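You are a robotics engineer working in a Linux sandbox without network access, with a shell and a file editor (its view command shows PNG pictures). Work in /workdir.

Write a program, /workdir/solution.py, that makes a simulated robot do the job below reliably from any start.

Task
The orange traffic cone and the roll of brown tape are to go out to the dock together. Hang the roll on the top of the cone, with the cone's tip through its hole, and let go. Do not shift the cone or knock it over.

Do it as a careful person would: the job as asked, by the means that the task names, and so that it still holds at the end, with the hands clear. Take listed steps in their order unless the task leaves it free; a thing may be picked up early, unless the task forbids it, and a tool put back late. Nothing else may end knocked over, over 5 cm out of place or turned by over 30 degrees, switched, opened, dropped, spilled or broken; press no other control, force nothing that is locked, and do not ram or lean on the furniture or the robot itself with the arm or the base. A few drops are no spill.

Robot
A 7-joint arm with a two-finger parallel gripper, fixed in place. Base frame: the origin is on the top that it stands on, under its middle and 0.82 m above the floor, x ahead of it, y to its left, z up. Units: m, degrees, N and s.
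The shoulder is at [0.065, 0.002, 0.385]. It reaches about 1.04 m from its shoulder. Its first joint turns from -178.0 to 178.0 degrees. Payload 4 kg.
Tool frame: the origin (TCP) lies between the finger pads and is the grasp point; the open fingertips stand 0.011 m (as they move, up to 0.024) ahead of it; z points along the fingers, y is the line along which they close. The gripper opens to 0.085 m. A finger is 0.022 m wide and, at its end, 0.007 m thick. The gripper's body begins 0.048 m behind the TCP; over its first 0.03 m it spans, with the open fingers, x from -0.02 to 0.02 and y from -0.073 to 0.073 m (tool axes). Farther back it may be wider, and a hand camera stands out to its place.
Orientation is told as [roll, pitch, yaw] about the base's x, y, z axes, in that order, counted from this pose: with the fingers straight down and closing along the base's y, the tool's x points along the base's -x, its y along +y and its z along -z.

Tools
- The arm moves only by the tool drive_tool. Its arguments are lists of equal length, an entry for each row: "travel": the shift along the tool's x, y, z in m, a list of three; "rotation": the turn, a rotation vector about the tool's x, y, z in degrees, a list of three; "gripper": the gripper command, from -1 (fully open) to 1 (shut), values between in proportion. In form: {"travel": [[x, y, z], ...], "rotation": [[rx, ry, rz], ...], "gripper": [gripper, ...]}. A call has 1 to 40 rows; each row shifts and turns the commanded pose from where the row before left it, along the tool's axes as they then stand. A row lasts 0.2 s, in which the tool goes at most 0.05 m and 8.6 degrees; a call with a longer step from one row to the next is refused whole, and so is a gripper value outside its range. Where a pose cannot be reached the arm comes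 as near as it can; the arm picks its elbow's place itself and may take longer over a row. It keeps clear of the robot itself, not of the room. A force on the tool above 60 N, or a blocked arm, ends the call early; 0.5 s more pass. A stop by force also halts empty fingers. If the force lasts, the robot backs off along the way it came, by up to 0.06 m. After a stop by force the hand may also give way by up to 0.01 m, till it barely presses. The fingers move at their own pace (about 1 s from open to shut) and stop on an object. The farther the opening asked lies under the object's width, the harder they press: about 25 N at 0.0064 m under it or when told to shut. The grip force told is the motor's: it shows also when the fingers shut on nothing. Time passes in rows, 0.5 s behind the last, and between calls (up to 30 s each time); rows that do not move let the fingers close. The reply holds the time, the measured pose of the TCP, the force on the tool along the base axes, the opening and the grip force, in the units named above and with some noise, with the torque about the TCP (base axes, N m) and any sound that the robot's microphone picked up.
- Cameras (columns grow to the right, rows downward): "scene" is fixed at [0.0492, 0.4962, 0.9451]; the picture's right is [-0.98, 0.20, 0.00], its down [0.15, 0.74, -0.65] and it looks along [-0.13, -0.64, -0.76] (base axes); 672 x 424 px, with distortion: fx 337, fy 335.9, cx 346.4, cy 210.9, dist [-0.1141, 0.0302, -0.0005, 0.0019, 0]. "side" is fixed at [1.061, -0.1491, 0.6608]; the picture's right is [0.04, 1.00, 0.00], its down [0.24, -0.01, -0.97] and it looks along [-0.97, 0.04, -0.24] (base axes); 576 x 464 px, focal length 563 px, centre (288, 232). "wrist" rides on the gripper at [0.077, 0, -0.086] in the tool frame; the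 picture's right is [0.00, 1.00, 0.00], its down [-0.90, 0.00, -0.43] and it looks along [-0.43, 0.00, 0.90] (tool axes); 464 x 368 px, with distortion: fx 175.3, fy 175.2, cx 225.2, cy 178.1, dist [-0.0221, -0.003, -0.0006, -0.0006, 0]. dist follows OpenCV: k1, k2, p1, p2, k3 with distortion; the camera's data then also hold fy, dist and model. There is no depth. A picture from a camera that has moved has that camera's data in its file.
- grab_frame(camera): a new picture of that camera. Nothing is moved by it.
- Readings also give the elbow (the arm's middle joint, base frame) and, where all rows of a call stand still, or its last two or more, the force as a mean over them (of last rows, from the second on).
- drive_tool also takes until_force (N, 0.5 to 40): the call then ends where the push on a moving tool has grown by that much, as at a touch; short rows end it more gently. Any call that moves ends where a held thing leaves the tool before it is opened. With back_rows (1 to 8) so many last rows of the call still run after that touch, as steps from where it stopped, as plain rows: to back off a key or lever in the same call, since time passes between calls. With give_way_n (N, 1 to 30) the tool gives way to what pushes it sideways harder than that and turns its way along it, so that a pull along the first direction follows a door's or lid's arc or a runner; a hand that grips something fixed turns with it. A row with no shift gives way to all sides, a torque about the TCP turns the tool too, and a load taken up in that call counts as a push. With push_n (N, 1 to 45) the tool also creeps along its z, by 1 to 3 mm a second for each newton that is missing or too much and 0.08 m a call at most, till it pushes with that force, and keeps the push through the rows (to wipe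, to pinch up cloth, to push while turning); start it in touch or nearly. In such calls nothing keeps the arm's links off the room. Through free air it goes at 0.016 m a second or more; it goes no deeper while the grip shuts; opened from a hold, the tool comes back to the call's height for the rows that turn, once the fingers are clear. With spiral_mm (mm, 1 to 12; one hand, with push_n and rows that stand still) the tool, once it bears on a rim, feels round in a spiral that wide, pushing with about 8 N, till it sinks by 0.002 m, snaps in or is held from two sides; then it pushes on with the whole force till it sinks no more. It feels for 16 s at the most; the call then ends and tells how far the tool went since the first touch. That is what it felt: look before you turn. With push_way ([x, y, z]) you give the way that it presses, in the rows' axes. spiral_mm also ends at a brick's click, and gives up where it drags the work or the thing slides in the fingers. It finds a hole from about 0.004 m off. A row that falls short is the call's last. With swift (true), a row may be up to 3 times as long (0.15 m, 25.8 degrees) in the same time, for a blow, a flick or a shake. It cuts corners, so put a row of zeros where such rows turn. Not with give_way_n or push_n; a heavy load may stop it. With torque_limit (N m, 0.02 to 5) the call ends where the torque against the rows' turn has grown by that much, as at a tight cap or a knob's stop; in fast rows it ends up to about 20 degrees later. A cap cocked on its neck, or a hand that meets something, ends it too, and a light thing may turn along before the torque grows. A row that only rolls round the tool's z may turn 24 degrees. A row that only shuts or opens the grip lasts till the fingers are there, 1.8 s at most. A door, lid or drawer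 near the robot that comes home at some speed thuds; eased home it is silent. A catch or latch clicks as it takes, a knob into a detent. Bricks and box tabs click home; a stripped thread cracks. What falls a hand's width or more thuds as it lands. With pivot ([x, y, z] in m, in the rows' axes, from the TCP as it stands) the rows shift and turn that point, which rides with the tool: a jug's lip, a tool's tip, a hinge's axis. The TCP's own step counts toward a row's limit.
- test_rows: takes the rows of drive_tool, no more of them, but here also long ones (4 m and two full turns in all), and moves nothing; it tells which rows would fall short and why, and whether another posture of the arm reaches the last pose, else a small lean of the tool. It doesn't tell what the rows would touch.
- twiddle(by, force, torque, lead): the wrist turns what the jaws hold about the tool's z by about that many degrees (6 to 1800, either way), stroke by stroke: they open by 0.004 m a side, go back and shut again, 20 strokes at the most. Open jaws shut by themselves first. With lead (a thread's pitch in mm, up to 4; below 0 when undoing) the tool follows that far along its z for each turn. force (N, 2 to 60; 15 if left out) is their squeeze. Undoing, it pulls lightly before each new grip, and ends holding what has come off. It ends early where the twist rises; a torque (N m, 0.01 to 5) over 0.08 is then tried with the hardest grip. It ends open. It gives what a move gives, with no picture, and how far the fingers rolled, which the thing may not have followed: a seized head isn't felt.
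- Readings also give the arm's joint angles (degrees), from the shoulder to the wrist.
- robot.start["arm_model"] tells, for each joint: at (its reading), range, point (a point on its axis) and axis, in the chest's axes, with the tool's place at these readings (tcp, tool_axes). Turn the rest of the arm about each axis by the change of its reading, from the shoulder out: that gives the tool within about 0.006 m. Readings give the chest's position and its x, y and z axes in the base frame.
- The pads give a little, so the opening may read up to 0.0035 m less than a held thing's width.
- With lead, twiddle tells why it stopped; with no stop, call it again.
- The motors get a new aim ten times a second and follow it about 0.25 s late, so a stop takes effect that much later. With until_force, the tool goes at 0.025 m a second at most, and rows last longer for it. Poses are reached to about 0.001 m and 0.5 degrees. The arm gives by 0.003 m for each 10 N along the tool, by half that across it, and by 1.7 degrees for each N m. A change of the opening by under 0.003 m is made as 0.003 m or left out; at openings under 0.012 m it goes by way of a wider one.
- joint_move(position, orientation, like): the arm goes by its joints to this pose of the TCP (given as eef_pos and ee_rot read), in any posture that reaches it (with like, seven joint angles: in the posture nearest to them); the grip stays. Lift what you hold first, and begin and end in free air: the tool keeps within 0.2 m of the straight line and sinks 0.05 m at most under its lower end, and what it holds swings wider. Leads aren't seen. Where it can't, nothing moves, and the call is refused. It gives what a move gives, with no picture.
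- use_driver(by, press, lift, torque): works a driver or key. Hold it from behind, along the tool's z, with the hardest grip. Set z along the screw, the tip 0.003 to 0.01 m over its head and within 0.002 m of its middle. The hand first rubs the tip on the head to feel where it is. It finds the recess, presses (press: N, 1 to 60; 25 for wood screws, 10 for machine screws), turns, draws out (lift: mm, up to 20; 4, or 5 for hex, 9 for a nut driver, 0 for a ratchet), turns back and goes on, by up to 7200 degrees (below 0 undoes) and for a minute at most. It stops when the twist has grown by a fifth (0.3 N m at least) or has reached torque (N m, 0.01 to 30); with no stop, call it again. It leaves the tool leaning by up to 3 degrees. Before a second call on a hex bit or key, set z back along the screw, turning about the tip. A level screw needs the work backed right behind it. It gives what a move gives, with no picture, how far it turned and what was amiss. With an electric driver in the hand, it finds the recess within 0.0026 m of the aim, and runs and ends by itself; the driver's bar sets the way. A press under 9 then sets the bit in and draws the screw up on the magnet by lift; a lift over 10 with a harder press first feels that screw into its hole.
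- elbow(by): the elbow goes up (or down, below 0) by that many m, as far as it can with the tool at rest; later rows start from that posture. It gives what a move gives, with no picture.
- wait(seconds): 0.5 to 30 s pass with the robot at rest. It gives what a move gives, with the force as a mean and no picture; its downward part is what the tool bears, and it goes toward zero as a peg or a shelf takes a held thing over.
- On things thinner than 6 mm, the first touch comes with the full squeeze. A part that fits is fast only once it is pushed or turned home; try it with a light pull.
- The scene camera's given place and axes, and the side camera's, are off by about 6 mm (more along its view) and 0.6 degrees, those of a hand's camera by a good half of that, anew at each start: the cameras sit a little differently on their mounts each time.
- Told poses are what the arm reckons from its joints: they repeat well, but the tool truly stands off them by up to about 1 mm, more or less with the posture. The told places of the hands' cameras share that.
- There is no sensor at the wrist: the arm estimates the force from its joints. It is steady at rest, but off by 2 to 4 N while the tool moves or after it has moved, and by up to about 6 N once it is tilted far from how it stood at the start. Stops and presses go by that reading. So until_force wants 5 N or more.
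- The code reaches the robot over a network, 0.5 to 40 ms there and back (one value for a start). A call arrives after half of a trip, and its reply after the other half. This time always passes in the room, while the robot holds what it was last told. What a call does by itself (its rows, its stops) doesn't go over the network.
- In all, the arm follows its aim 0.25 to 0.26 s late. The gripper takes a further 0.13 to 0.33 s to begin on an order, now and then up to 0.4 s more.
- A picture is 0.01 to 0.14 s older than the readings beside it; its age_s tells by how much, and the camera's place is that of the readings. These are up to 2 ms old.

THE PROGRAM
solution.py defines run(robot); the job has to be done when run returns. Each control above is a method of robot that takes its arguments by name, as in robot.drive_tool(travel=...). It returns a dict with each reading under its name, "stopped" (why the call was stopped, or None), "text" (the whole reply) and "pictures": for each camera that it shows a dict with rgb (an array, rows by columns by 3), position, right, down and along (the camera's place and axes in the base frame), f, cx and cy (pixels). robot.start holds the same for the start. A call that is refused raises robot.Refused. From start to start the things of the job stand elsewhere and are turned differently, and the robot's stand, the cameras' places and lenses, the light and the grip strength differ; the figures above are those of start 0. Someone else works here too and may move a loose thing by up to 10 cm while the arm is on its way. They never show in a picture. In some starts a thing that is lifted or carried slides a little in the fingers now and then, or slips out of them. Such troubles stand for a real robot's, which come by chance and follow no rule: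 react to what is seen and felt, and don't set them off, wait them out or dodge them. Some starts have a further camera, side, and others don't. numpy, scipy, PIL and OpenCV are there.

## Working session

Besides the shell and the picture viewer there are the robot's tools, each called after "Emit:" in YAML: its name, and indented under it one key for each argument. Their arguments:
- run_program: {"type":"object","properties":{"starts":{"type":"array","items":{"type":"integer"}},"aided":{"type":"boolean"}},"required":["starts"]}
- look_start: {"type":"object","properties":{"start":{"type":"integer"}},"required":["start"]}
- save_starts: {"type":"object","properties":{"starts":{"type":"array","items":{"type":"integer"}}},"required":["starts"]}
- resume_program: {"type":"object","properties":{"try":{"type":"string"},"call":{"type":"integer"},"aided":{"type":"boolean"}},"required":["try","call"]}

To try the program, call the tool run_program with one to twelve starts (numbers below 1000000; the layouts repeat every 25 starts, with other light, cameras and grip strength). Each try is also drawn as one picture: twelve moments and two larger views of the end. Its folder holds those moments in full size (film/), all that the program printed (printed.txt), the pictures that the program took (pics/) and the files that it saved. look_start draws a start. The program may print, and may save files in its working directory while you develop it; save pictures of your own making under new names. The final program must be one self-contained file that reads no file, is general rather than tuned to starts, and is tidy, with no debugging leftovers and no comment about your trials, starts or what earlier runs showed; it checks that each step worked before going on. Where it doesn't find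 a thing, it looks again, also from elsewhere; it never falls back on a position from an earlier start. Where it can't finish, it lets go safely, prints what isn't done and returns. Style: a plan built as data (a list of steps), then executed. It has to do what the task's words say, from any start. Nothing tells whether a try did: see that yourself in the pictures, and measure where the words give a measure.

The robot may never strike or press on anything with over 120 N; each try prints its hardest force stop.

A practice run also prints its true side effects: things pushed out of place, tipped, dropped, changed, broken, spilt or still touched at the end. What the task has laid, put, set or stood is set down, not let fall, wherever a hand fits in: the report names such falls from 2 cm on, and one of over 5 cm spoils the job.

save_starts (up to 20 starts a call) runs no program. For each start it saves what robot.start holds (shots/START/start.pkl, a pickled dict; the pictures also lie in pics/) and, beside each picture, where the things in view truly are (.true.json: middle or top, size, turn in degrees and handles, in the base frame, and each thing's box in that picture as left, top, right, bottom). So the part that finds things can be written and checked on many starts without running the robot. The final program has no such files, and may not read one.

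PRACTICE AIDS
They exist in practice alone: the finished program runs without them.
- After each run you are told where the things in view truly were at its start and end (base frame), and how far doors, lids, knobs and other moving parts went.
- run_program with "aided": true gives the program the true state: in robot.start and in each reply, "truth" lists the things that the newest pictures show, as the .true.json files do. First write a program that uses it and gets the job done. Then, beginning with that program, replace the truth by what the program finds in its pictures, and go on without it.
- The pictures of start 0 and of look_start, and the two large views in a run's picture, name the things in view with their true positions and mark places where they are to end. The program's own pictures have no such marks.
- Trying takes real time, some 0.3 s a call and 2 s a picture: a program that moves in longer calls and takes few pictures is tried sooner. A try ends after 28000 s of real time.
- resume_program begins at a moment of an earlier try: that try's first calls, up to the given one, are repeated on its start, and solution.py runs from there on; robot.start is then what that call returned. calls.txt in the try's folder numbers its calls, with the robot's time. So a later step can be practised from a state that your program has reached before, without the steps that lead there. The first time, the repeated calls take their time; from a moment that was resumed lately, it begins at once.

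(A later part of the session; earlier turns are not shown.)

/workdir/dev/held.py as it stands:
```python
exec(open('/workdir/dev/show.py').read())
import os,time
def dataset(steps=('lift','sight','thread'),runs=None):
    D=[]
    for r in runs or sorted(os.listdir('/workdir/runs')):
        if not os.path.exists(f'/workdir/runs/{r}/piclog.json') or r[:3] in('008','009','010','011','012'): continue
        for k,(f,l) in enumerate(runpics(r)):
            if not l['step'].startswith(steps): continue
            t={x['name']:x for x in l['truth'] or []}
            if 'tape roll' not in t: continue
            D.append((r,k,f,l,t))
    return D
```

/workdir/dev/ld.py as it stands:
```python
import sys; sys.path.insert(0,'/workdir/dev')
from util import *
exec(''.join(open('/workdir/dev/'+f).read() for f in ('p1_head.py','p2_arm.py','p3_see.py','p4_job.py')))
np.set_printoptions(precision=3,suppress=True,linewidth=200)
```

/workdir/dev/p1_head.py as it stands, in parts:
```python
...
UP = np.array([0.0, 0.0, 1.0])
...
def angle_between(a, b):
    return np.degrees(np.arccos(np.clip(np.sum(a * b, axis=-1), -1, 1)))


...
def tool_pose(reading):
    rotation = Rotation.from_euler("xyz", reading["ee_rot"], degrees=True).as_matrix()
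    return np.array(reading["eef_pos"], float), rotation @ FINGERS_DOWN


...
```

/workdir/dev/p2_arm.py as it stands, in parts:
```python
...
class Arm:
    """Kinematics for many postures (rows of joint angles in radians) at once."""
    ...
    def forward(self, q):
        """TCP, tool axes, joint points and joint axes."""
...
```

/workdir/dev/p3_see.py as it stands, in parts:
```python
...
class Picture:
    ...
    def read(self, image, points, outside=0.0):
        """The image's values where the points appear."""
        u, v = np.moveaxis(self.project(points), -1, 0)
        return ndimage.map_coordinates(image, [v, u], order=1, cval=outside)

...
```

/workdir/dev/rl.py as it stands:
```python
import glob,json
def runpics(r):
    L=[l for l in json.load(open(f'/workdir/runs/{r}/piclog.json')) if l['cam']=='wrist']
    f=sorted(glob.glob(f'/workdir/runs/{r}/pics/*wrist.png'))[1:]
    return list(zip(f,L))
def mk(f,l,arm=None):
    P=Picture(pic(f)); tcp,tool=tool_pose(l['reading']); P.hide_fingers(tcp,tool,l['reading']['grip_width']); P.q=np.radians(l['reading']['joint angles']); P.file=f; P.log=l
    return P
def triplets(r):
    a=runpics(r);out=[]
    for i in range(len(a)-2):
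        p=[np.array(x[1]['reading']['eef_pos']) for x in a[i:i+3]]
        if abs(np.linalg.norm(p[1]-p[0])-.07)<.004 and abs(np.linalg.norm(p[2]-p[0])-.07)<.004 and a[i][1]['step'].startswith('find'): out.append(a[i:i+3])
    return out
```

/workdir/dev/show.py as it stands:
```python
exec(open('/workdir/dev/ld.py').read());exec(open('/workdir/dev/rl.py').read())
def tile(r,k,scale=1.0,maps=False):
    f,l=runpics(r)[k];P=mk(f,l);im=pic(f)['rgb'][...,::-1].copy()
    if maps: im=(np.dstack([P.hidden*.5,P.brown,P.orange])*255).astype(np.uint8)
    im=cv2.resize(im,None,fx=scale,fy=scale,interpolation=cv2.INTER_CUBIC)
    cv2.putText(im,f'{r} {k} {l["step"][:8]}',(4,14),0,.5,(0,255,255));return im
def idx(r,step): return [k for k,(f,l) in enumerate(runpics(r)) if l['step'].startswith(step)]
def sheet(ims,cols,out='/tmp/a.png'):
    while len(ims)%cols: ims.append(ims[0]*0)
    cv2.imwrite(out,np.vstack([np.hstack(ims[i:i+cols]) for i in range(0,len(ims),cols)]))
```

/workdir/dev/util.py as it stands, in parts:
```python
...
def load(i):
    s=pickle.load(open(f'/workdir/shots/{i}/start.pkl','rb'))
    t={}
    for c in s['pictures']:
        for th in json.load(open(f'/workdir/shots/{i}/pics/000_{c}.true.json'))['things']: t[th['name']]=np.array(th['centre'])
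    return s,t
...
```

Emit:
run_program:
  starts: [19,20,21,22,23,24,26,27,28,29,31,36]
  aided: true

```text
start 19: the program ran to its end; ended at 107 s after 75 calls; force stops 0; side effects: table tape tipped; picture: runs/015_start19/film.png
truly, at the start (base frame, m): tape roll middle [0.658, 0.049, 0.024], turned 147.0 degrees; traffic cone middle [0.321, 0.105, 0.23], turned 13.0 degrees
truly, at the end (base frame, m): tape roll middle [0.323, 0.104, 0.43], turned 18.0 degrees; traffic cone middle [0.321, 0.105, 0.23], turned 13.0 degrees
   14 survey 1.5439 [0.6575 0.0474 0.024 ] [0. 0. 1.] true [0.658 0.049 0.024] 0
   14 grasp [ 0.4476 -0.8942  0.    ] 1 30.0 [ 0.0585 44.0127  0.7535] [  2.4161  45.4682  16.3141 100.5083 -74.8327  28.4054  99.2873] 
   27 place [ 0.866 -0.5    0.   ] [ 0.0743 15.2338  0.2964] [ 14.6745 -13.2008  43.9619  93.1711 -21.8657 101.7662  89.5111] 
   ! 29 joint_move 37.5 [0.5768, 0.0647, 0.4942] 0.0 heard: thud
carry the roll to the cone: the roll slipped out of the fingers
   41 survey 1.4037 [0.5234 0.0767 0.024 ] [0. 0. 1.] true [0.528 0.076 0.024] 180
   41 grasp [ 0.9796  0.2009 -0.    ] 1 30.0 [ 0.0546 35.809   1.2435] [-32.248   61.2762 -47.2653  83.7665  13.6593  54.1599  94.5089] 
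   55 place [ 0.9397 -0.342   0.    ] [ 0.0748 17.559   0.3081] [-110.093    23.8862 -105.2705   85.6061   -8.604    99.441    75.0074] 
Done: the roll hangs on the cone.

start 20: the program ran to its end; ended at 70 s after 54 calls; force stops 0; side effects: none; picture: runs/015_start20/film.png
truly, at the start (base frame, m): tape roll middle [0.71, 0.174, 0.024], turned -126.0 degrees; traffic cone middle [0.299, 0.098, 0.23], turned 13.0 degrees
truly, at the end (base frame, m): tape roll middle [0.3, 0.096, 0.429], turned -29.0 degrees; traffic cone middle [0.299, 0.098, 0.23], turned 13.0 degrees
   13 survey 1.5766 [0.7018 0.1745 0.024 ] [0. 0. 1.] true [0.71  0.174 0.024] 0
   13 grasp [-0.5506 -0.8348  0.    ] 1 30.0 [ 0.0539 38.7263  1.0708] [ 58.9236  66.9866  67.0437  89.7623 -55.8436  39.9853 -17.527 ] 
straddle its wall: the roll has moved
   21 grasp [-0.7479 -0.6638  0.    ] 1 30.0 [ 0.033  30.7462  2.9536] [ 53.1823  79.4392  82.3649  73.7386 -61.4156  60.004  -33.9329] 
   33 place [ 0.6428 -0.766   0.    ] [ 0.0802 22.031   0.4334] [ 40.9537 -37.2779  44.2067  97.4678  -2.3266  94.969   50.3176] 
Done: the roll hangs on the cone.

start 21: the program ran to its end; ended at 54 s after 46 calls; force stops 0; side effects: none; picture: runs/015_start21/film.png
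truly, at the start (base frame, m): tape roll middle [0.686, 0.205, 0.024], turned -11.0 degrees; traffic cone middle [0.408, 0.058, 0.23], turned -12.0 degrees
truly, at the end (base frame, m): tape roll middle [0.406, 0.06, 0.43], turned 19.0 degrees; traffic cone middle [0.408, 0.058, 0.23], turned -12.0 degrees
   13 survey 1.6087 [0.6883 0.2027 0.024 ] [0. 0. 1.] true [0.686 0.205 0.024] 0
   13 grasp [-0.2009  0.9796  0.    ] -1 30.0 [ 0.0601 40.7705  0.5146] [ 40.612   49.3318  25.918   94.2143 -50.1328  14.602   29.6321] 
   26 place [-0.766   0.6428  0.    ] [ 0.0744 27.7965  0.3151] [ 15.7162 -33.6136  22.7299 103.8096  -7.1929  83.7873  48.3592] 
Done: the roll hangs on the cone.

start 22: the program ran to its end; ended at 56 s after 47 calls; force stops 0; side effects: none; picture: runs/015_start22/film.png
truly, at the start (base frame, m): tape roll middle [0.636, 0.06, 0.024], turned 82.0 degrees; traffic cone middle [0.338, 0.04, 0.23], turned -46.0 degrees
truly, at the end (base frame, m): tape roll middle [0.339, 0.038, 0.429], turned 83.0 degrees; traffic cone middle [0.338, 0.04, 0.23], turned -46.0 degrees
   13 survey 1.5664 [0.6378 0.0637 0.024 ] [0. 0. 1.] true [0.636 0.06  0.024] 0
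   13 grasp [ 0.6638 -0.7479  0.    ] 1 30.0 [ 0.0596 42.0025  0.4703] [-16.3228  46.9762 -11.2417  96.4347 -41.012   23.0333  87.6912] 
   26 place [ 0.5   -0.866  0.   ] [ 0.065  20.0446  0.3148] [  5.5609 -21.8986  44.68    96.551  -16.7818  96.9554  76.7587] 
Done: the roll hangs on the cone.

start 23: the program ran to its end; ended at 122 s after 90 calls; force stops 0; side effects: none; picture: runs/015_start23/film.png
truly, at the start (base frame, m): tape roll middle [0.782, 0.216, 0.024], turned -130.0 degrees; traffic cone middle [0.333, 0.019, 0.23], turned 113.0 degrees
truly, at the end (base frame, m): tape roll middle [0.333, 0.017, 0.43], turned 4.0 degrees; traffic cone middle [0.333, 0.019, 0.23], turned 113.0 degrees
   14 survey 1.5891 [0.7835 0.2235 0.024 ] [0. 0. 1.] true [0.782 0.216 0.024] 0
   14 grasp [-0.7479 -0.6638  0.    ] 1 30.0 [ 0.0177 20.2189  5.0041] [ 39.2562  66.3052  29.8218  52.7275   2.3876  56.5395 -77.735 ] 
   22 roll share 0.33/44 w 0.0483 NONE ERR [0.729 0.281 0.024] true tilt 0
straddle its wall: the roll is not where it was
   34 survey 1.6047 [0.7339 0.2826 0.024 ] [0. 0. 1.] true [0.729 0.281 0.024] 0
   34 grasp [-0.7479 -0.6638  0.    ] 1 30.0 [ 0.0377 21.9723  2.3767] [ 40.8149  63.1167  14.6621  56.1977  19.5611  59.0615 -92.7183] 
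lift the roll: the roll slipped out of the fingers
   57 survey 1.6158 [0.626  0.2336 0.024 ] [0. 0. 1.] true [0.623 0.245 0.024] 0
   57 grasp [-0.9796 -0.2009  0.    ] 1 30.0 [ 0.0692 26.819   0.1671] [  51.9272   61.4114   31.0448   65.9163    0.8722   68.3999 -111.8402] 
   70 place [-0.1736 -0.9848  0.    ] [ 0.0786 15.4157  0.3687] [ 62.3872 -48.0577  -0.589  106.3753  24.7982 101.5843 -55.6469] 
Done: the roll hangs on the cone.

start 24: the program ran to its end; ended at 64 s after 49 calls; force stops 0; side effects: none; picture: runs/015_start24/film.png
truly, at the start (base frame, m): tape roll middle [0.741, 0.131, 0.024], turned -69.0 degrees; traffic cone middle [0.281, 0.093, 0.23], turned 99.0 degrees
truly, at the end (base frame, m): tape roll middle [0.283, 0.092, 0.43], turned -91.0 degrees; traffic cone middle [0.281, 0.093, 0.23], turned 99.0 degrees
   13 survey 1.5933 [0.7469 0.1353 0.024 ] [0. 0. 1.] true [0.741 0.131 0.024] 0
   13 grasp [ 0.9488 -0.3158 -0.    ] 1 30.0 [ 0.0301 15.984   3.6489] [ -9.728   69.4119 -21.9373  44.273   -9.6614  59.7283  79.079 ] 
   28 place [ 0.6428 -0.766   0.    ] [ 0.0686 15.0659  0.3463] [  5.7064 -27.1872  38.3542  98.5327 -14.2151 101.9341  74.818 ] 
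Done: the roll hangs on the cone.

start 26: the program ran to its end; ended at 72 s after 55 calls; force stops 0; side effects: none; picture: runs/015_start26/film.png
truly, at the start (base frame, m): tape roll middle [0.705, 0.32, 0.024], turned 87.0 degrees; traffic cone middle [0.353, -0.006, 0.23], turned -176.0 degrees
truly, at the end (base frame, m): tape roll middle [0.354, -0.009, 0.43], turned 91.0 degrees; traffic cone middle [0.353, -0.006, 0.23], turned -176.0 degrees
   14 survey 1.5576 [0.7078 0.3224 0.024 ] [0. 0. 1.] true [0.705 0.32  0.024] 0
   14 grasp [ 0.4476 -0.8942  0.    ] 1 30.0 [ 0.053  34.3834  0.9368] [ 35.3265  54.2618  25.1902  81.2866 -55.3064  25.4234  47.639 ] 
straddle its wall: the roll has moved
   21 grasp [ 0.4476 -0.8942  0.    ] 1 30.0 [ 0.0406 22.7879  2.0379] [ 32.1277  63.5274  25.0143  57.946  -40.6322  35.4387  28.5509] 
   33 place [ 0.342  -0.9397  0.    ] [ 0.0654 23.2073  0.3302] [  3.8609 -26.1828  40.4833  97.6465 -11.9384  93.7927  60.8439] 
Done: the roll hangs on the cone.

start 27: the program ran to its end; ended at 87 s after 59 calls; force stops 0; side effects: none; picture: runs/015_start27/film.png
truly, at the start (base frame, m): tape roll middle [0.677, 0.129, 0.024], turned 175.0 degrees; traffic cone middle [0.329, 0.021, 0.23], turned 147.0 degrees
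truly, at the end (base frame, m): tape roll middle [0.33, 0.019, 0.429], turned -129.0 degrees; traffic cone middle [0.329, 0.021, 0.23], turned 147.0 degrees
   14 survey 1.4831 [0.6792 0.1325 0.024 ] [0. 0. 1.] true [0.677 0.129 0.024] 0
   14 grasp [ 0.2009 -0.9796  0.    ] 1 20.0 [ 0.0477 39.4889  2.7508] [ 37.9998  58.3204  57.0238  90.9939 -72.9669  49.1282  56.5134] 
   21 roll share 0.55/47 w 0.0483 [0.6239 0.092  0.0118] tilt 9 ERR [-11.1  -3.  -12.2] true tilt 0
straddle its wall: the roll has moved
   22 grasp [-0.0332 -0.9974  0.0641] 1 20.0 [ 0.0546 40.3428  1.607 ] [ 40.9496  59.0715  59.9792  92.6855 -61.0836  50.9201  36.0295] 
reach over the roll: the roll lies otherwise than planned for
   25 grasp [-0.3158 -0.9488  0.    ] 1 30.0 [ 0.0511 28.5279  1.2301] [  29.4263   41.9526   22.0649  112.4133 -142.5501   -3.0442  108.6503] 
   OFF 28 [  29.   42.   22.  112. -143.   -3.  109.] [28.5, 41.7, 20.8, 112.6, -127.7, -3.1, 94.2] from [34.9, 50.4, 40.7, 102.5, -101.9, 23.9, 72.7]
   38 place [ 0.5   -0.866  0.   ] [ 0.0684 19.3321  0.4395] [  7.3537 -23.4511  47.6863  95.8664 -13.7811  97.6679  72.6546] 
Done: the roll hangs on the cone.

start 28: the program ran to its end; ended at 67 s after 51 calls; force stops 0; side effects: none; picture: runs/015_start28/film.png
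truly, at the start (base frame, m): tape roll middle [0.677, 0.156, 0.024], turned 3.0 degrees; traffic cone middle [0.374, -0.002, 0.23], turned -179.0 degrees
truly, at the end (base frame, m): tape roll middle [0.374, 0.001, 0.43], turned 75.0 degrees; traffic cone middle [0.374, -0.002, 0.23], turned -179.0 degrees
   14 survey 1.5629 [0.6807 0.1611 0.024 ] [0. 0. 1.] true [0.677 0.156 0.024] 0
   14 grasp [ 0.8942  0.4476 -0.    ] -1 30.0 [ 0.0397 18.2772  3.4202] [ 45.9386  73.002   54.2912  48.874  -22.5622  68.8584 -79.594 ] 
   30 place [-0.342   0.9397  0.    ] [ 0.0752 22.576   0.3958] [ 57.7359 -41.4056   2.6277 106.0668  24.5087  94.424  -37.2699] 
Done: the roll hangs on the cone.

start 29: the program ran to its end; ended at 57 s after 48 calls; force stops 0; side effects: none; picture: runs/015_start29/film.png
truly, at the start (base frame, m): tape roll middle [-0.004, -0.366, 0.024], turned 64.0 degrees; traffic cone middle [0.317, 0.167, 0.23], turned 40.0 degrees
truly, at the end (base frame, m): tape roll middle [0.319, 0.164, 0.431], turned -24.0 degrees; traffic cone middle [0.317, 0.167, 0.23], turned 40.0 degrees
   13 survey 1.6024 [-0.0068 -0.371   0.024 ] [0. 0. 1.] true [-0.004 -0.366  0.024] 0
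   13 grasp [ 0.8942  0.4476 -0.    ] 1 30.0 [ 0.0777 24.227   0.2329] [ -70.633    47.8604   22.7706   96.4564   -3.9101   65.511  -150.5447] 
   26 place [ 0.342  -0.9397  0.    ] [ 0.0772 24.9063  0.529 ] [ 41.1971 -43.2781   4.2028 106.443    4.0446  86.2093 -10.4969] 
Done: the roll hangs on the cone.

start 31: the program ran to its end; ended at 59 s after 47 calls; force stops 0; side effects: none; picture: runs/015_start31/film.png
truly, at the start (base frame, m): tape roll middle [0.557, -0.461, 0.024], turned -64.0 degrees; traffic cone middle [0.407, -0.161, 0.23], turned 135.0 degrees
truly, at the end (base frame, m): tape roll middle [0.406, -0.164, 0.43], turned -49.0 degrees; traffic cone middle [0.407, -0.161, 0.23], turned 135.0 degrees
   13 survey 1.5919 [ 0.5592 -0.4615  0.024 ] [0. 0. 1.] true [ 0.557 -0.461  0.024] 0
   13 grasp [-0.8942 -0.4476  0.    ] 1 30.0 [ 0.0585 39.8294  1.0167] [-56.5537  51.2565 -25.7853  91.6588  74.9443  29.9782 -83.1108] 
   26 place [-0.866 -0.5    0.   ] [ 0.0614 30.304   0.3305] [  8.5531 -26.3079  -2.2371 103.5937  23.7668  83.9193 -65.0618] 
   32 roll share 0.61/52 w 0.022 [ 0.3299 -0.056   0.535 ] tilt 5 ERR [-5.1 -0.  -0. ] true tilt 6
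   35 roll share 0.67/1 w 0.022 [ 0.4002 -0.1626  0.5025] tilt 8 ERR [-3.8  0.4 -0.5] true tilt 8
Done: the roll hangs on the cone.

start 36: the program ran to its end; ended at 103 s after 75 calls; force stops 0; side effects: none; picture: runs/015_start36/film.png
truly, at the start (base frame, m): tape roll middle [0.309, 0.643, 0.024], turned -119.0 degrees; traffic cone middle [0.223, 0.215, 0.23], turned -103.0 degrees
truly, at the end (base frame, m): tape roll middle [0.226, 0.214, 0.43], turned -111.0 degrees; traffic cone middle [0.223, 0.215, 0.23], turned -103.0 degrees
   14 survey 1.5718 [0.3072 0.6406 0.024 ] [0. 0. 1.] true [0.309 0.643 0.024] 0
   14 grasp [-0.3158 -0.9488  0.    ] 1 30.0 [ 0.0349 21.4611  2.9138] [  89.1663   63.6085   15.8582   55.1853   16.5327   68.3072 -106.6976] 
   28 place [ 0.5   -0.866  0.   ] [ 0.0781 16.8409  0.3623] [ 98.7138 -46.6604  -4.7471 106.3547  21.4824 100.1591 -54.8307] 
   ! 29 joint_move 41.3 [0.3813, 0.5708, 0.3279] 0.0 heard: thud
carry the roll to the cone: the roll slipped out of the fingers
   39 survey 1.6168 [0.4281 0.6635 0.024 ] [0. 0. 1.] true [0.423 0.658 0.024] 0
   39 grasp [ 0.9982 -0.0594 -0.    ] 1 42.0 [ 0.039  28.1753  3.6361] [ 21.9975  77.9609 -65.6429  70.1848  69.1367  30.0386   0.5349] 
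   53 place [1. 0. 0.] [ 0.0739 16.3128  0.3678] [ -53.7828   65.6306 -141.3812   89.4462   24.866   100.6872   24.8507] 
   OFF 59 [ -54.   66. -141.   89.   25.  101.   25.] [-59.5, 61.7, -134.9, 89.3, 19.5, 97.7, 33.6] from [-57.4, 55.9, -138.3, 85.3, 30.0, 95.3, 37.5]
Done: the roll hangs on the cone.
```

```bash
cd /workdir/runs; grep -h -E "lowered 0.44|open |cone " 014_*/notes.txt | grep -v coarse | cut -c1-170
```

```text
   34 47s cone [0.322 0.112 0.   ] [0.322 0.132 0.   ] [0.3186 0.1271 0.    ] 89 [-0.5777  0.2255] ERR [-0.4  7.1]
   37 51s cone [0.3192 0.1271 0.    ] 59 [-0.2705  0.2632] ERR [0.2 7.1]
   40 55s cone [0.3186 0.1268 0.    ] 54 [-0.0788  0.1234] ERR [-0.4  6.8]
   43 58s lowered 0.4444 [ 0.0004 -0.0003  0.0007] [-1.8 -0.9 -1.6] None roll-cone [-4.  2.] z 0.446 tilt 6 cone [0.319 0.12 ] 0
   45 59s open [-1.8 -1.   0.3] 0.0252 roll-cone [-3.  1.] z 0.431 tilt 7 cone [0.319 0.12 ] 0
   32 38s cone [0.539 0.133 0.   ] [0.539 0.133 0.   ] [0.5376 0.1311 0.    ] 83 [-0.5807  0.2167] ERR [2.6 5.1]
   35 42s cone [0.5372 0.1303 0.    ] 56 [-0.0689  0.0665] ERR [2.2 4.3]
   38 46s cone [0.5377 0.1292 0.    ] 45 [-0.0969  0.1342] ERR [2.7 3.2]
   41 48s lowered 0.4439 [-0.0002  0.0002  0.0003] [-0.5  0.6 -0.5] None roll-cone [ 3. -2.] z 0.444 tilt 6 cone [0.535 0.126] 0
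   43 50s open [ 0.3 -0.9  2.3] 0.0264 roll-cone [ 2. -1.] z 0.428 tilt 6 cone [0.535 0.126] 0
   52 78s cone [0.35  0.028 0.   ] [0.35 0.04 0.  ] [0.3464 0.0361 0.    ] 80 [-0.7991  0.205 ] ERR [-2.6  3.1]
   55 82s cone [0.3462 0.0366 0.    ] 52 [-0.1366  0.162 ] ERR [-2.8  3.6]
   58 85s cone [0.3449 0.0364 0.    ] 51 [0.013  0.1991] ERR [-4.1  3.4]
   61 89s lowered 0.4446 [ 0.0007 -0.0008  0.0017] [ 4.8 -0.3 -3.8] stopped in row 7: the force on the tool changed by as much as was asked; the commanded pose now lies o
   63 90s open [ 1.3 -1.5  0.2] 0.0264 roll-cone [-3.  1.] z 0.431 tilt 6 cone [0.349 0.033] 0
   31 43s cone [0.287 0.154 0.   ] [0.271 0.174 0.   ] [0.2724 0.1699 0.    ] 90 [-0.6025  0.2055] ERR [-4.6 -0.1]
   34 47s cone [0.2724 0.1691 0.    ] 52 [-0.0337  0.1717] ERR [-4.6 -0.9]
   37 50s cone [0.2723 0.1691 0.    ] 43 [-0.1479  0.1091] ERR [-4.7 -0.9]
   40 53s lowered 0.4445 [-0.0001  0.0002  0.    ] [ 0.9 -0.4 -0.3] None roll-cone [-4.  0.] z 0.444 tilt 7 cone [0.277 0.17 ] 0
   42 55s open [-0.9  0.9  1.7] 0.026 roll-cone [-3.  0.] z 0.431 tilt 6 cone [0.277 0.17 ] 0
   34 45s cone [0.392 0.007 0.   ] [0.388 0.019 0.   ] [0.3877 0.0188 0.    ] 81 [-0.1319  0.2672] ERR [-0.3  0.8]
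   37 49s cone [0.3862 0.0177 0.    ] 47 [-0.148   0.1533] ERR [-1.8 -0.3]
   40 52s cone [0.3864 0.0173 0.    ] 48 [-0.0867  0.1019] ERR [-1.6 -0.7]
   43 55s lowered 0.4418 [0.0004 0.0004 0.0001] [-3.5 -0.2 -0.9] None roll-cone [-1. -4.] z 0.442 tilt 6 cone [0.388 0.018] 0
   45 57s open [-2.2  0.9 -4.3] 0.0255 roll-cone [-2. -2.] z 0.43 tilt 6 cone [0.388 0.018] 0
   35 49s cone [0.434 0.042 0.   ] [0.434 0.058 0.   ] [0.4336 0.0541 0.    ] 88 [-0.3378  0.1422] ERR [2.6 2.1]
   38 54s cone [0.4327 0.0534 0.    ] 50 [-0.0095  0.1948] ERR [1.7 1.4]
   41 57s cone [0.4322 0.0532 0.    ] 50 [-0.0575  0.1418] ERR [1.2 1.2]
   44 60s lowered 0.4454 [0.0001 0.0003 0.0004] [0.  1.4 1.2] None roll-cone [-1. -3.] z 0.445 tilt 6 cone [0.431 0.052] 0
   46 62s open [-0.6  1.2  2.2] 0.0252 roll-cone [ 0. -2.] z 0.43 tilt 5 cone [0.431 0.052] 0
   33 47s cone [ 0.378 -0.007  0.   ] [0.374 0.009 0.   ] [0.3745 0.004  0.    ] 90 [-0.7607  0.1706] ERR [0.5 6. ]
   36 52s cone [0.374  0.0022 0.    ] 53 [-0.0768  0.1085] ERR [0.  4.2]
   39 55s cone [0.3746 0.0009 0.    ] 49 [-0.1069  0.2629] ERR [0.6 2.9]
   42 58s lowered 0.4439 [-0.0001  0.0008 -0.0007] [-3.3 -0.2 -0.5] None roll-cone [ 2. -3.] z 0.443 tilt 4 cone [ 0.374 -0.002] 0
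   44 59s open [-1.8 -2.3  1.2] 0.0251 roll-cone [ 1. -1.] z 0.429 tilt 3 cone [ 0.374 -0.002] 0
   32 40s cone [0.434 0.105 0.   ] [0.438 0.117 0.   ] [0.4378 0.1136 0.    ] 91 [-0.6834  0.2892] ERR [1.8 6.6]
   35 44s cone [0.4379 0.1123 0.    ] 60 [0.0427 0.1269] ERR [1.9 5.3]
   38 47s cone [0.4383 0.1116 0.    ] 47 [-0.0758  0.141 ] ERR [2.3 4.6]
   41 50s lowered 0.4403 [ 0.      0.     -0.0003] [-1.1  2.3 -0.6] None roll-cone [ 2. -3.] z 0.441 tilt 6 cone [0.436 0.107] 0
   43 52s open [ 0.5  1.1 -0.7] 0.0256 roll-cone [ 2. -2.] z 0.43 tilt 5 cone [0.436 0.107] 0
   38 54s cone [0.42  0.049 0.   ] [0.412 0.061 0.   ] [0.4092 0.0586 0.    ] 78 [-0.3484  0.1405] ERR [1.2 1.6]
   41 58s cone [0.4073 0.0585 0.    ] 47 [0.0108 0.1856] ERR [-0.7  1.5]
   44 62s cone [0.4078 0.0576 0.    ] 48 [-0.0833  0.2719] ERR [-0.2  0.6]
   47 65s lowered 0.4431 [-0.0002  0.0003 -0.0007] [0.9 2.1 0.8] None roll-cone [ 0. -4.] z 0.443 tilt 5 cone [0.408 0.057] 0
   49 66s open [1.2 0.3 1.8] 0.026 roll-cone [ 0. -3.] z 0.431 tilt 6 cone [0.408 0.057] 0
   32 42s cone [0.336 0.042 0.   ] [0.332 0.042 0.   ] [0.33   0.0379 0.    ] 89 [-0.6003  0.2007] ERR [-2.  -2.1]
   35 46s cone [0.3298 0.0367 0.    ] 44 [0.0163 0.0223] ERR [-2.2 -3.3]
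   38 49s cone [0.3299 0.0356 0.    ] 34 [-0.0713  0.3016] ERR [-2.1 -4.4]
   41 52s lowered 0.444 [-0.001   0.0003 -0.0001] [ 0.4  0.1 -0.7] None roll-cone [ 1. -3.] z 0.444 tilt 6 cone [0.332 0.04 ] 0
   43 54s open [ 1.4 -1.5  0.3] 0.0266 roll-cone [ 2. -2.] z 0.429 tilt 6 cone [0.332 0.04 ] 0
```

View /workdir/runs/015_start19/film.png

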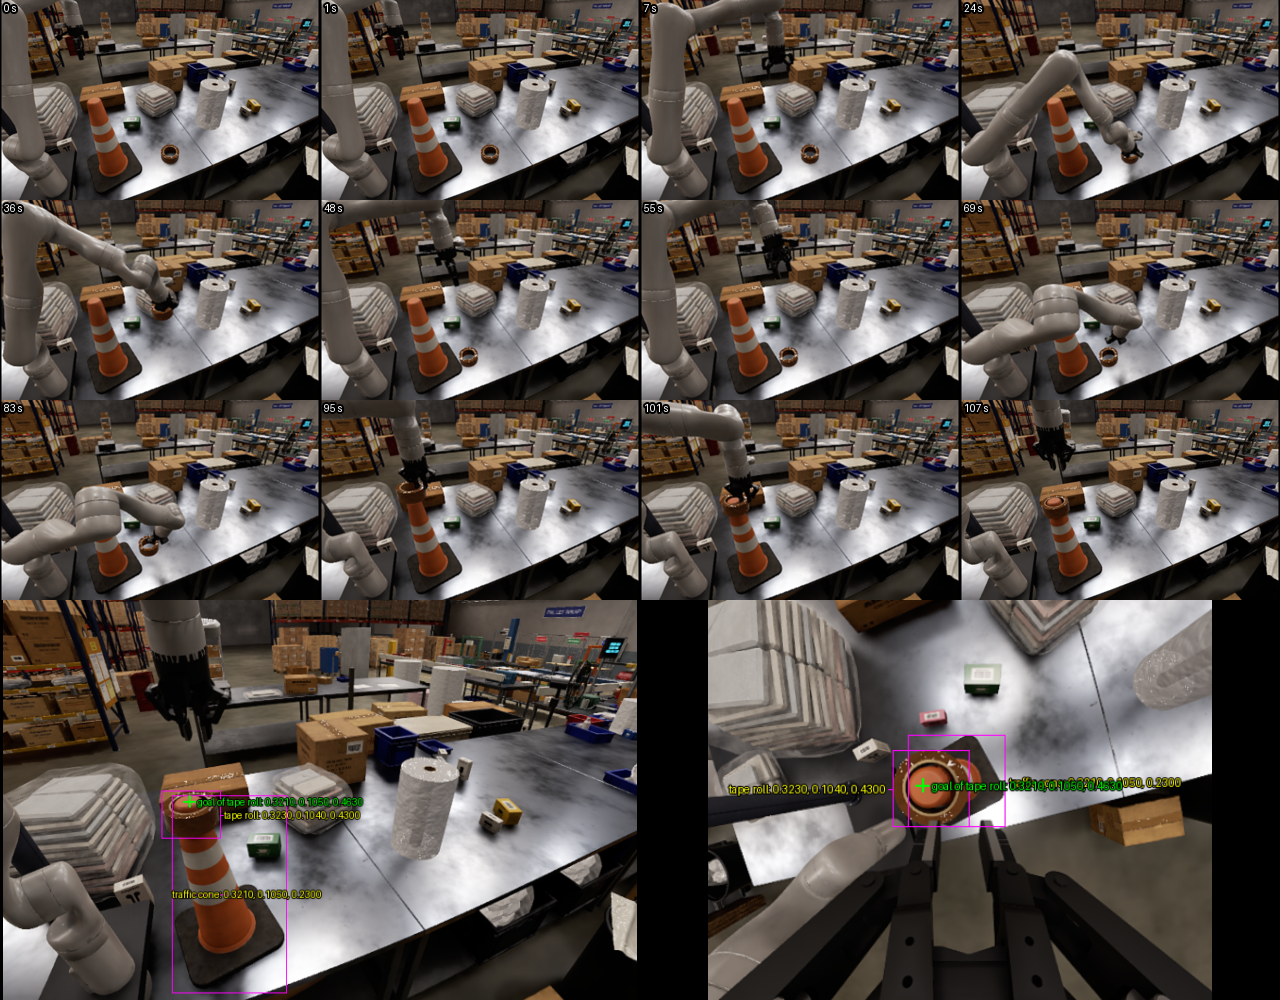

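```bash
cd /workdir/runs; cat 015_start19/notes.txt | cut -c1-160; sed -n 20,45p 015_start19/calls.txt | cut -c1-260; ls 015_start19 015_start19/film 015_start19/pics; sed -n 24,34p 015_start36/calls.txt | cut -c1-260
```

```text
   3 0s coarse cone 1.359 [0.315 0.119 0.   ] 
   6 0s coarse roll 1.5252 [0.658 0.049 0.024] 
   14 11s survey 1.5439 [0.6575 0.0474 0.024 ] [0. 0. 1.] true [0.658 0.049 0.024] 0
   14 11s grasp [ 0.4476 -0.8942  0.    ] 1 30.0 [ 0.0585 44.0127  0.7535] [  2.4161  45.4682  16.3141 100.5083 -74.8327  28.4054  99.2873] 
   18 20s roll share 1.00/1 w 0.0484 [0.6543 0.0436 0.0278] tilt 3 ERR [-3.7 -5.4  3.8] true tilt 0
   20 24s roll share 0.98/1 w 0.0484 [0.6555 0.0435 0.0249] tilt 1 ERR [-2.5 -5.5  0.9] true tilt 0
   22 27s roll share 0.95/1 w 0.0484 [0.6561 0.0439 0.024 ] tilt 0 ERR [-1.9 -5.1  0. ] true tilt 0
   27 33s roll share 0.85/1 w 0.0228 [0.655  0.0369 0.1253] tilt 2 ERR [-2.  -5.1 -0.7] true tilt 0
   27 33s place [ 0.866 -0.5    0.   ] [ 0.0743 15.2338  0.2964] [ 14.6745 -13.2008  43.9619  93.1711 -21.8657 101.7662  89.5111] 
   33 40s coarse roll 1.5373 [0.525 0.077 0.024] 
   41 55s survey 1.4037 [0.5234 0.0767 0.024 ] [0. 0. 1.] true [0.528 0.076 0.024] 180
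   41 55s grasp [ 0.9796  0.2009 -0.    ] 1 30.0 [ 0.0546 35.809   1.2435] [-32.248   61.2762 -47.2653  83.7665  13.6593  54.1599  94.5089] 
   46 69s roll share 0.98/1 w 0.0484 [0.533  0.0731 0.0251] tilt 2 ERR [ 5.  -2.9  1.1] true tilt 180
   48 74s roll share 0.98/1 w 0.0484 [0.5329 0.0733 0.0239] tilt 1 ERR [ 4.9 -2.7 -0.1] true tilt 180
   50 77s roll share 0.86/1 w 0.0484 [0.533  0.0736 0.0243] tilt 1 ERR [ 5.  -2.4  0.3] true tilt 180
   55 83s roll share 0.84/1 w 0.0216 [0.5395 0.0712 0.1238] tilt 0 ERR [ 4.5 -2.8 -1.2] true tilt 180
   55 83s place [ 0.9397 -0.342   0.    ] [ 0.0748 17.559   0.3081] [-110.093    23.8862 -105.2705   85.6061   -8.604    99.441    75.0074] 
   60 91s roll share 0.82/1 w 0.0216 [ 0.2757 -0.0041  0.5322] tilt 10 ERR [ 2.7 -5.1 -1.8] true tilt 170
   60 91s cone [0.315 0.119 0.   ] [0.323 0.103 0.   ] [0.3227 0.0985 0.    ] 80 [-0.8308  0.1795] ERR [ 1.7 -6.5]
   62 95s lowered 0.502 [-0.0006 -0.0008 -0.0008] [ 1.8  0.2 -0.6] None 
   63 95s roll share 0.84/1 w 0.0216 [0.3258 0.0967 0.5017] tilt 6 ERR [ 2.8 -5.3 -1.3] true tilt 174
   63 95s cone [0.3236 0.1001 0.    ] 41 [-0.1347  0.169 ] ERR [ 2.6 -4.9]
   65 98s lowered 0.47 [ 0.0005  0.0003 -0.0002] [ 0.8 -1.  -0.5] None 
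   66 98s roll share 0.85/1 w 0.0216 [0.3279 0.0995 0.4698] tilt 6 ERR [ 2.9 -5.5 -1.2] true tilt 173
   66 98s cone [0.3248 0.0995 0.    ] 38 [-0.1428  0.1463] ERR [ 3.8 -5.5]
   69 101s lowered 0.4407 [-0.0007 -0.0001 -0.0011] [0.4 0.1 1.1] None roll-cone [ 3. -1.] z 0.44 tilt 173 cone [0.321 0.105] 0
   71 103s open [ 1.1 -0.3  1.6] 0.0256 roll-cone [ 2. -1.] z 0.43 tilt 175 cone [0.321 0.105] 0
   74 106s roll share 0.89/1 w 0.0256 [0.3247 0.0984 0.4272] tilt 5 ERR [ 1.7 -5.6 -2.8] true tilt 175
20 24.1 s grab_frame
21 26.9 s drive_tool
22 26.9 s grab_frame
23 28.1 s drive_tool
24 30.0 s drive_tool
25 30.7 s drive_tool
26 32.9 s drive_tool
27 32.9 s grab_frame
28 35.9 s joint_move
29 37.5 s joint_move
30 40.5 s drive_tool
31 40.5 s grab_frame
32 40.5 s grab_frame
33 40.6 s grab_frame
34 45.1 s joint_move
35 48.5 s joint_move
36 51.9 s joint_move
37 51.9 s grab_frame
38 53.0 s drive_tool
39 53.1 s grab_frame
40 55.2 s drive_tool
41 55.2 s grab_frame
42 59.8 s drive_tool
43 63.0 s joint_move
44 66.2 s joint_move
45 69.4 s joint_move
015_start19:
calls.txt
film
film.png
notes.txt
piclog.json
pics
printed.txt
solution.py

015_start19/film:
00_0s.png
01_1s.png
02_7s.png
03_24s.png
04_36s.png
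05_48s.png
06_55s.png
07_69s.png
08_83s.png
09_95s.png
10_101s.png
11_107s.png

015_start19/pics:
000_scene.json
000_scene.png
000_side.json
000_side.png
000_wrist.json
000_wrist.png
001_scene.json
001_scene.png
002_wrist.json
002_wrist.png
003_side.json
003_side.png
004_scene.json
004_scene.png
005_wrist.json
005_wrist.png
006_side.json
006_side.png
011_wrist.json
011_wrist.png
013_wrist.json
013_wrist.png
015_wrist.json
015_wrist.png
020_wrist.json
020_wrist.png
023_wrist.json
023_wrist.png
025_wrist.json
025_wrist.png
031_wrist.json
031_wrist.png
036_scene.json
036_scene.png
037_wrist.json
037_wrist.png
038_side.json
038_side.png
043_wrist.json
043_wrist.png
045_wrist.json
045_wrist.png
048_wrist.json
048_wrist.png
055_wrist.json
055_wrist.png
057_wrist.json
057_wrist.png
060_wrist.json
060_wrist.png
066_wrist.json
066_wrist.png
072_wrist.json
072_wrist.png
076_wrist.json
076_wrist.png
079_wrist.json
079_wrist.png
083_wrist.json
083_wrist.png
085_wrist.json
085_wrist.png
088_wrist.json
088_wrist.png
24 33.6 s drive_tool
25 35.5 s drive_tool
26 36.4 s drive_tool
27 38.5 s drive_tool
28 38.6 s grab_frame
29 41.3 s joint_move
30 43.8 s drive_tool
31 43.9 s grab_frame
32 43.9 s grab_frame
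33 44.0 s grab_frame
34 47.1 s joint_move
```

```bash
cd /workdir/runs; grep -l -E "tilt 1[678][0-9]" */notes.txt; python3 - <<'E'
import cv2,numpy as np
a=cv2.imread('015_start19/film/00_0s.png');b=cv2.imread('015_start19/film/11_107s.png')
print(a.shape)
d=cv2.absdiff(a,b)
c=cv2.imread('015_start19/pics/001_scene.png');e=cv2.imread('015_start19/pics/036_scene.png')
h=a.shape[0];w=a.shape[1]
cv2.imwrite('/tmp/a.png',np.vstack([np.hstack([b,np.clip(d*3.,0,255).astype(np.uint8)]),np.hstack([cv2.resize(c,(w,h)),cv2.resize(e,(w,h))])]))
E
cd /workdir/dev; python3 - <<'E'
exec(open('show.py').read())
r='015_start19'
ks=idx(r,'strad')+idx(r,'lift')
sheet([tile(r,k,1.3) for k in ks],3,'/tmp/b.png')
E
```

```text
015_start19/notes.txt
(400, 640, 3)
```

View /tmp/a.png

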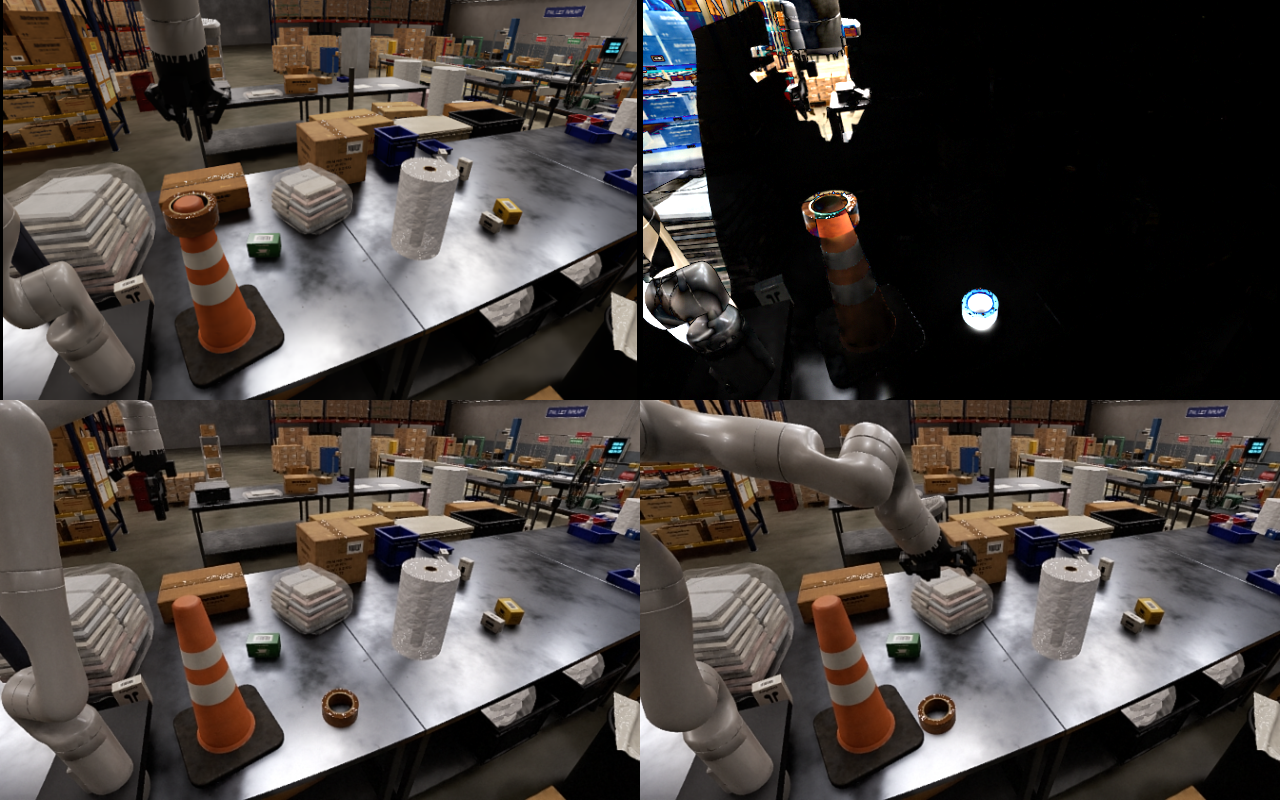

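View /tmp/b.png

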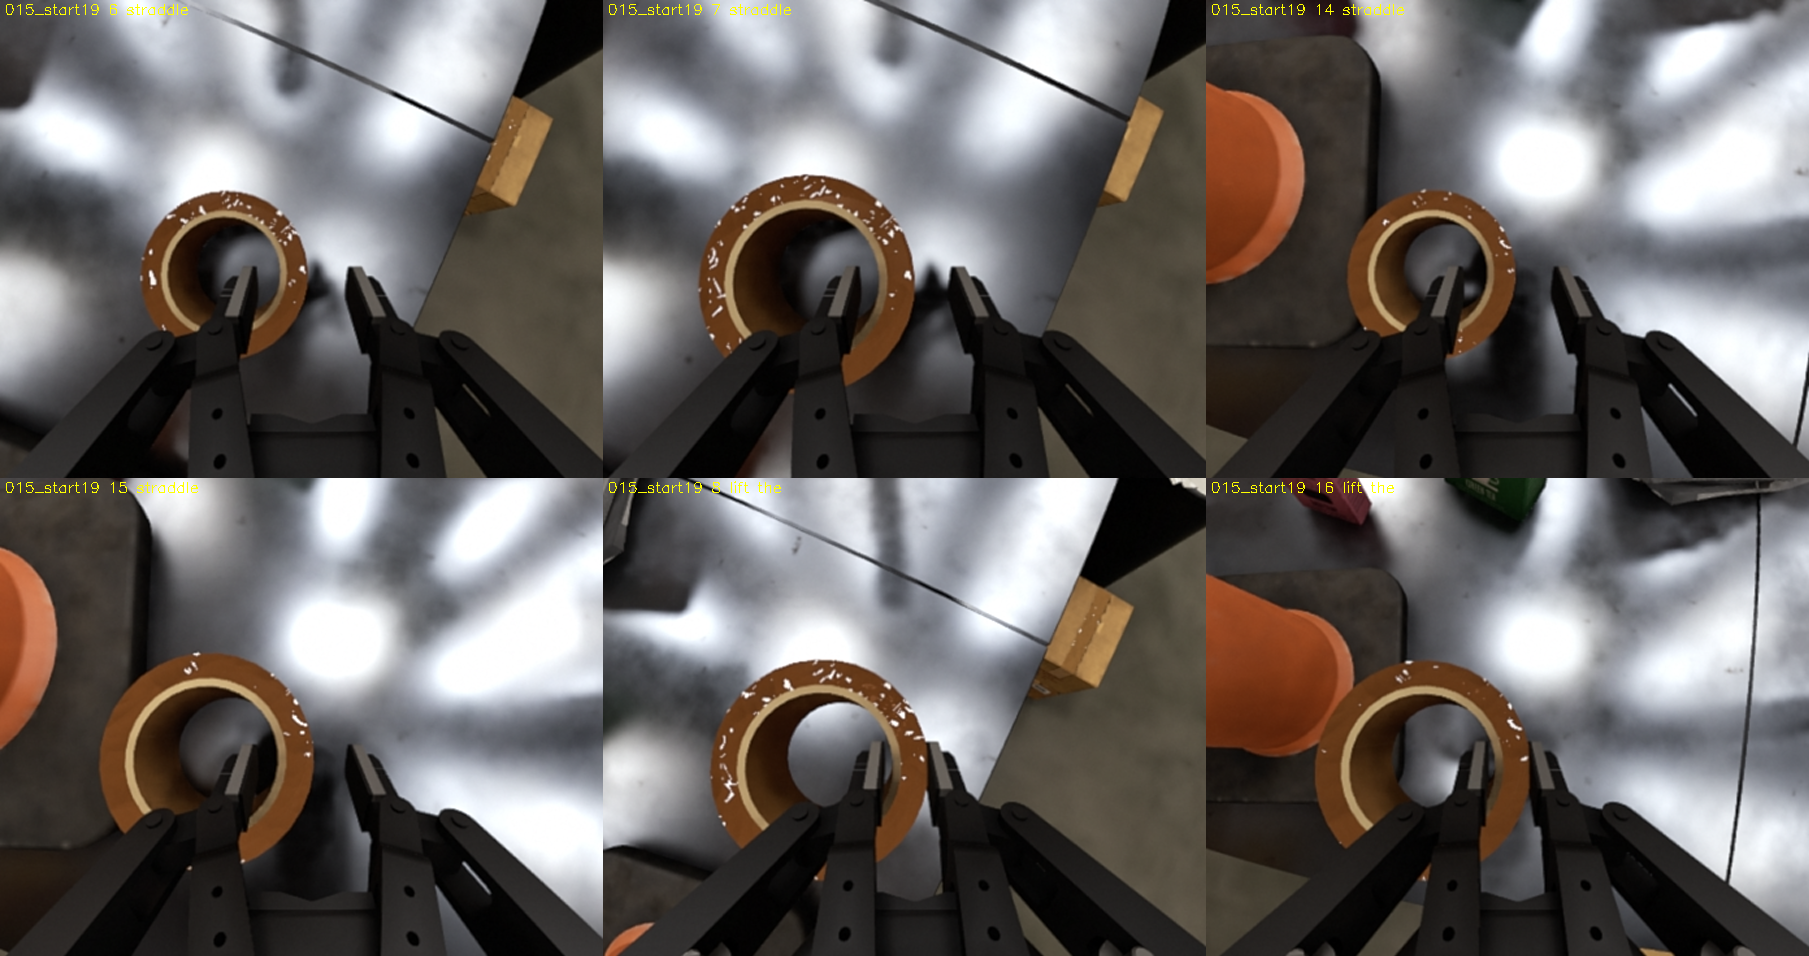

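```bash
cd /workdir/dev; cat > t4.py <<'E'
exec(open('/workdir/dev/held.py').read())
import pickle
def segd(p,a,b):
    t=np.clip((p-a)@(b-a)/((b-a)@(b-a)),0,1);return np.linalg.norm(p-a-t[:,None]*(b-a),axis=1)
for r in sorted(os.listdir('/workdir/runs')):
    if r[:3] not in ('014','015'): continue
    n=int(r.split('start')[1])
    if n>34: continue
    arm=Arm(load(n)[0]);a=runpics(r)
    for (f,l),(g,m) in zip(a,a[1:]):
        if l['step'].startswith('lift') and m['step'].startswith('sight'):
            t={x['name']:np.array(x['centre']) for x in l['truth']};u={x['name']:np.array(x['centre']) for x in m['truth']}
            q0,q1=(np.radians(x['reading']['joint angles']) for x in (l,m))
            tcp,tool=tool_pose(l['reading']);c=tool.T@(t['tape roll']-tcp)
            T,R,_,_=arm.forward(np.linspace(q0,q1,11));p=T+R@c
            print(r,(100*segd(p[:,:2],t['tape roll'][:2],u['traffic cone'][:2])).round().astype(int),'tilt',angle_between(R@(tool.T@UP),UP).max().round(),'dq',np.degrees(q1-q0).round().astype(int))
E
python3 t4.py
```

```text
014_start10 [ 0  2  4  5  5  4  3  1  2  8 14] tilt 21.0 dq [ -15 -112  -47   30   48   51   33]
014_start12 [ 0  2  4  6  7  8  9 10 11 12 13] tilt 10.0 dq [-50 -30 -53  12 -25  55  57]
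014_start14 [ 0  1  2  4  5  7  8  8  9  9 14] tilt 4.0 dq [-18 -86  11  15  55  68  26]
014_start16 [ 0  0  1  2  3  5  7  8 10 13 15] tilt 7.0 dq [ 15 -74  28   5  30  53 -30]
014_start17 [ 0  1  2  3  4  5  6  6  6  7 13] tilt 12.0 dq [  -5 -102  -28   46   18   45   13]
014_start18 [ 0  1  2  3  3  2  1  0  2  7 13] tilt 5.0 dq [ -6 -87   8  28  -6  58   8]
014_start3 [ 0  0  1  1  1  2  2  3  3  7 14] tilt 24.0 dq [ -29 -106  -26   10   53   21  124]
014_start7 [ 0  1  3  4  6  7  9 10 11 12 14] tilt 4.0 dq [-19 -56   2  11  22  56   0]
014_start8 [ 0  0  1  1  1  1  0  1  2  6 13] tilt 14.0 dq [-13 -95 -23  29  37  44  42]
014_start9 [ 0  3  4  5  5  4  2  1  3  6 13] tilt 13.0 dq [-23 -80  -6 -12  68  63  47]
015_start19 [ 0  2  5  7  9 11 12 13 13 12 12] tilt 10.0 dq [-78 -37 -60   4 -20  44 -23]
015_start20 [ 0  1  2  2  2  2  0  2  4  8 14] tilt 24.0 dq [ -12 -116  -37   24   57   36   85]
015_start21 [ 0  0  0  0  1  2  3  3  4  8 14] tilt 6.0 dq [-24 -83  -3   9  42  70  19]
015_start22 [ 0  1  3  4  5  7  7  8  8 10 14] tilt 7.0 dq [ 22 -69  55   0  26  73 -12]
015_start23 [ 0  3  6  9 11 12 13 13 12 12 13] tilt 16.0 dq [   6 -110  -31   43   24   30   60]
015_start24 [ 0  2  5  8 10 12 13 13 13 13 15] tilt 20.0 dq [ 15 -95  60  51  -4  44  -4]
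015_start26 [ 0  4  8 10 12 12 11  9  5  7 13] tilt 5.0 dq [-27 -90  17  40  27  58  33]
015_start27 [ 0  6  8  8  6  4  2  0  2  5 14] tilt 26.0 dq [-19 -65  28 -17 109 101 -18]
015_start28 [ 0  3  5  8 10 11 11 10  9 10 13] tilt 19.0 dq [  10 -113  -49   55   43   26   44]
015_start29 [ 0 10 18 23 25 23 18 12  4  3  9] tilt 30.0 dq [110 -91 -21   9  10  21 139]
015_start31 [ 0  2  4  5  6  7  6  5  3  7 13] tilt 13.0 dq [ 60 -76  18  10 -49  57  19]
```

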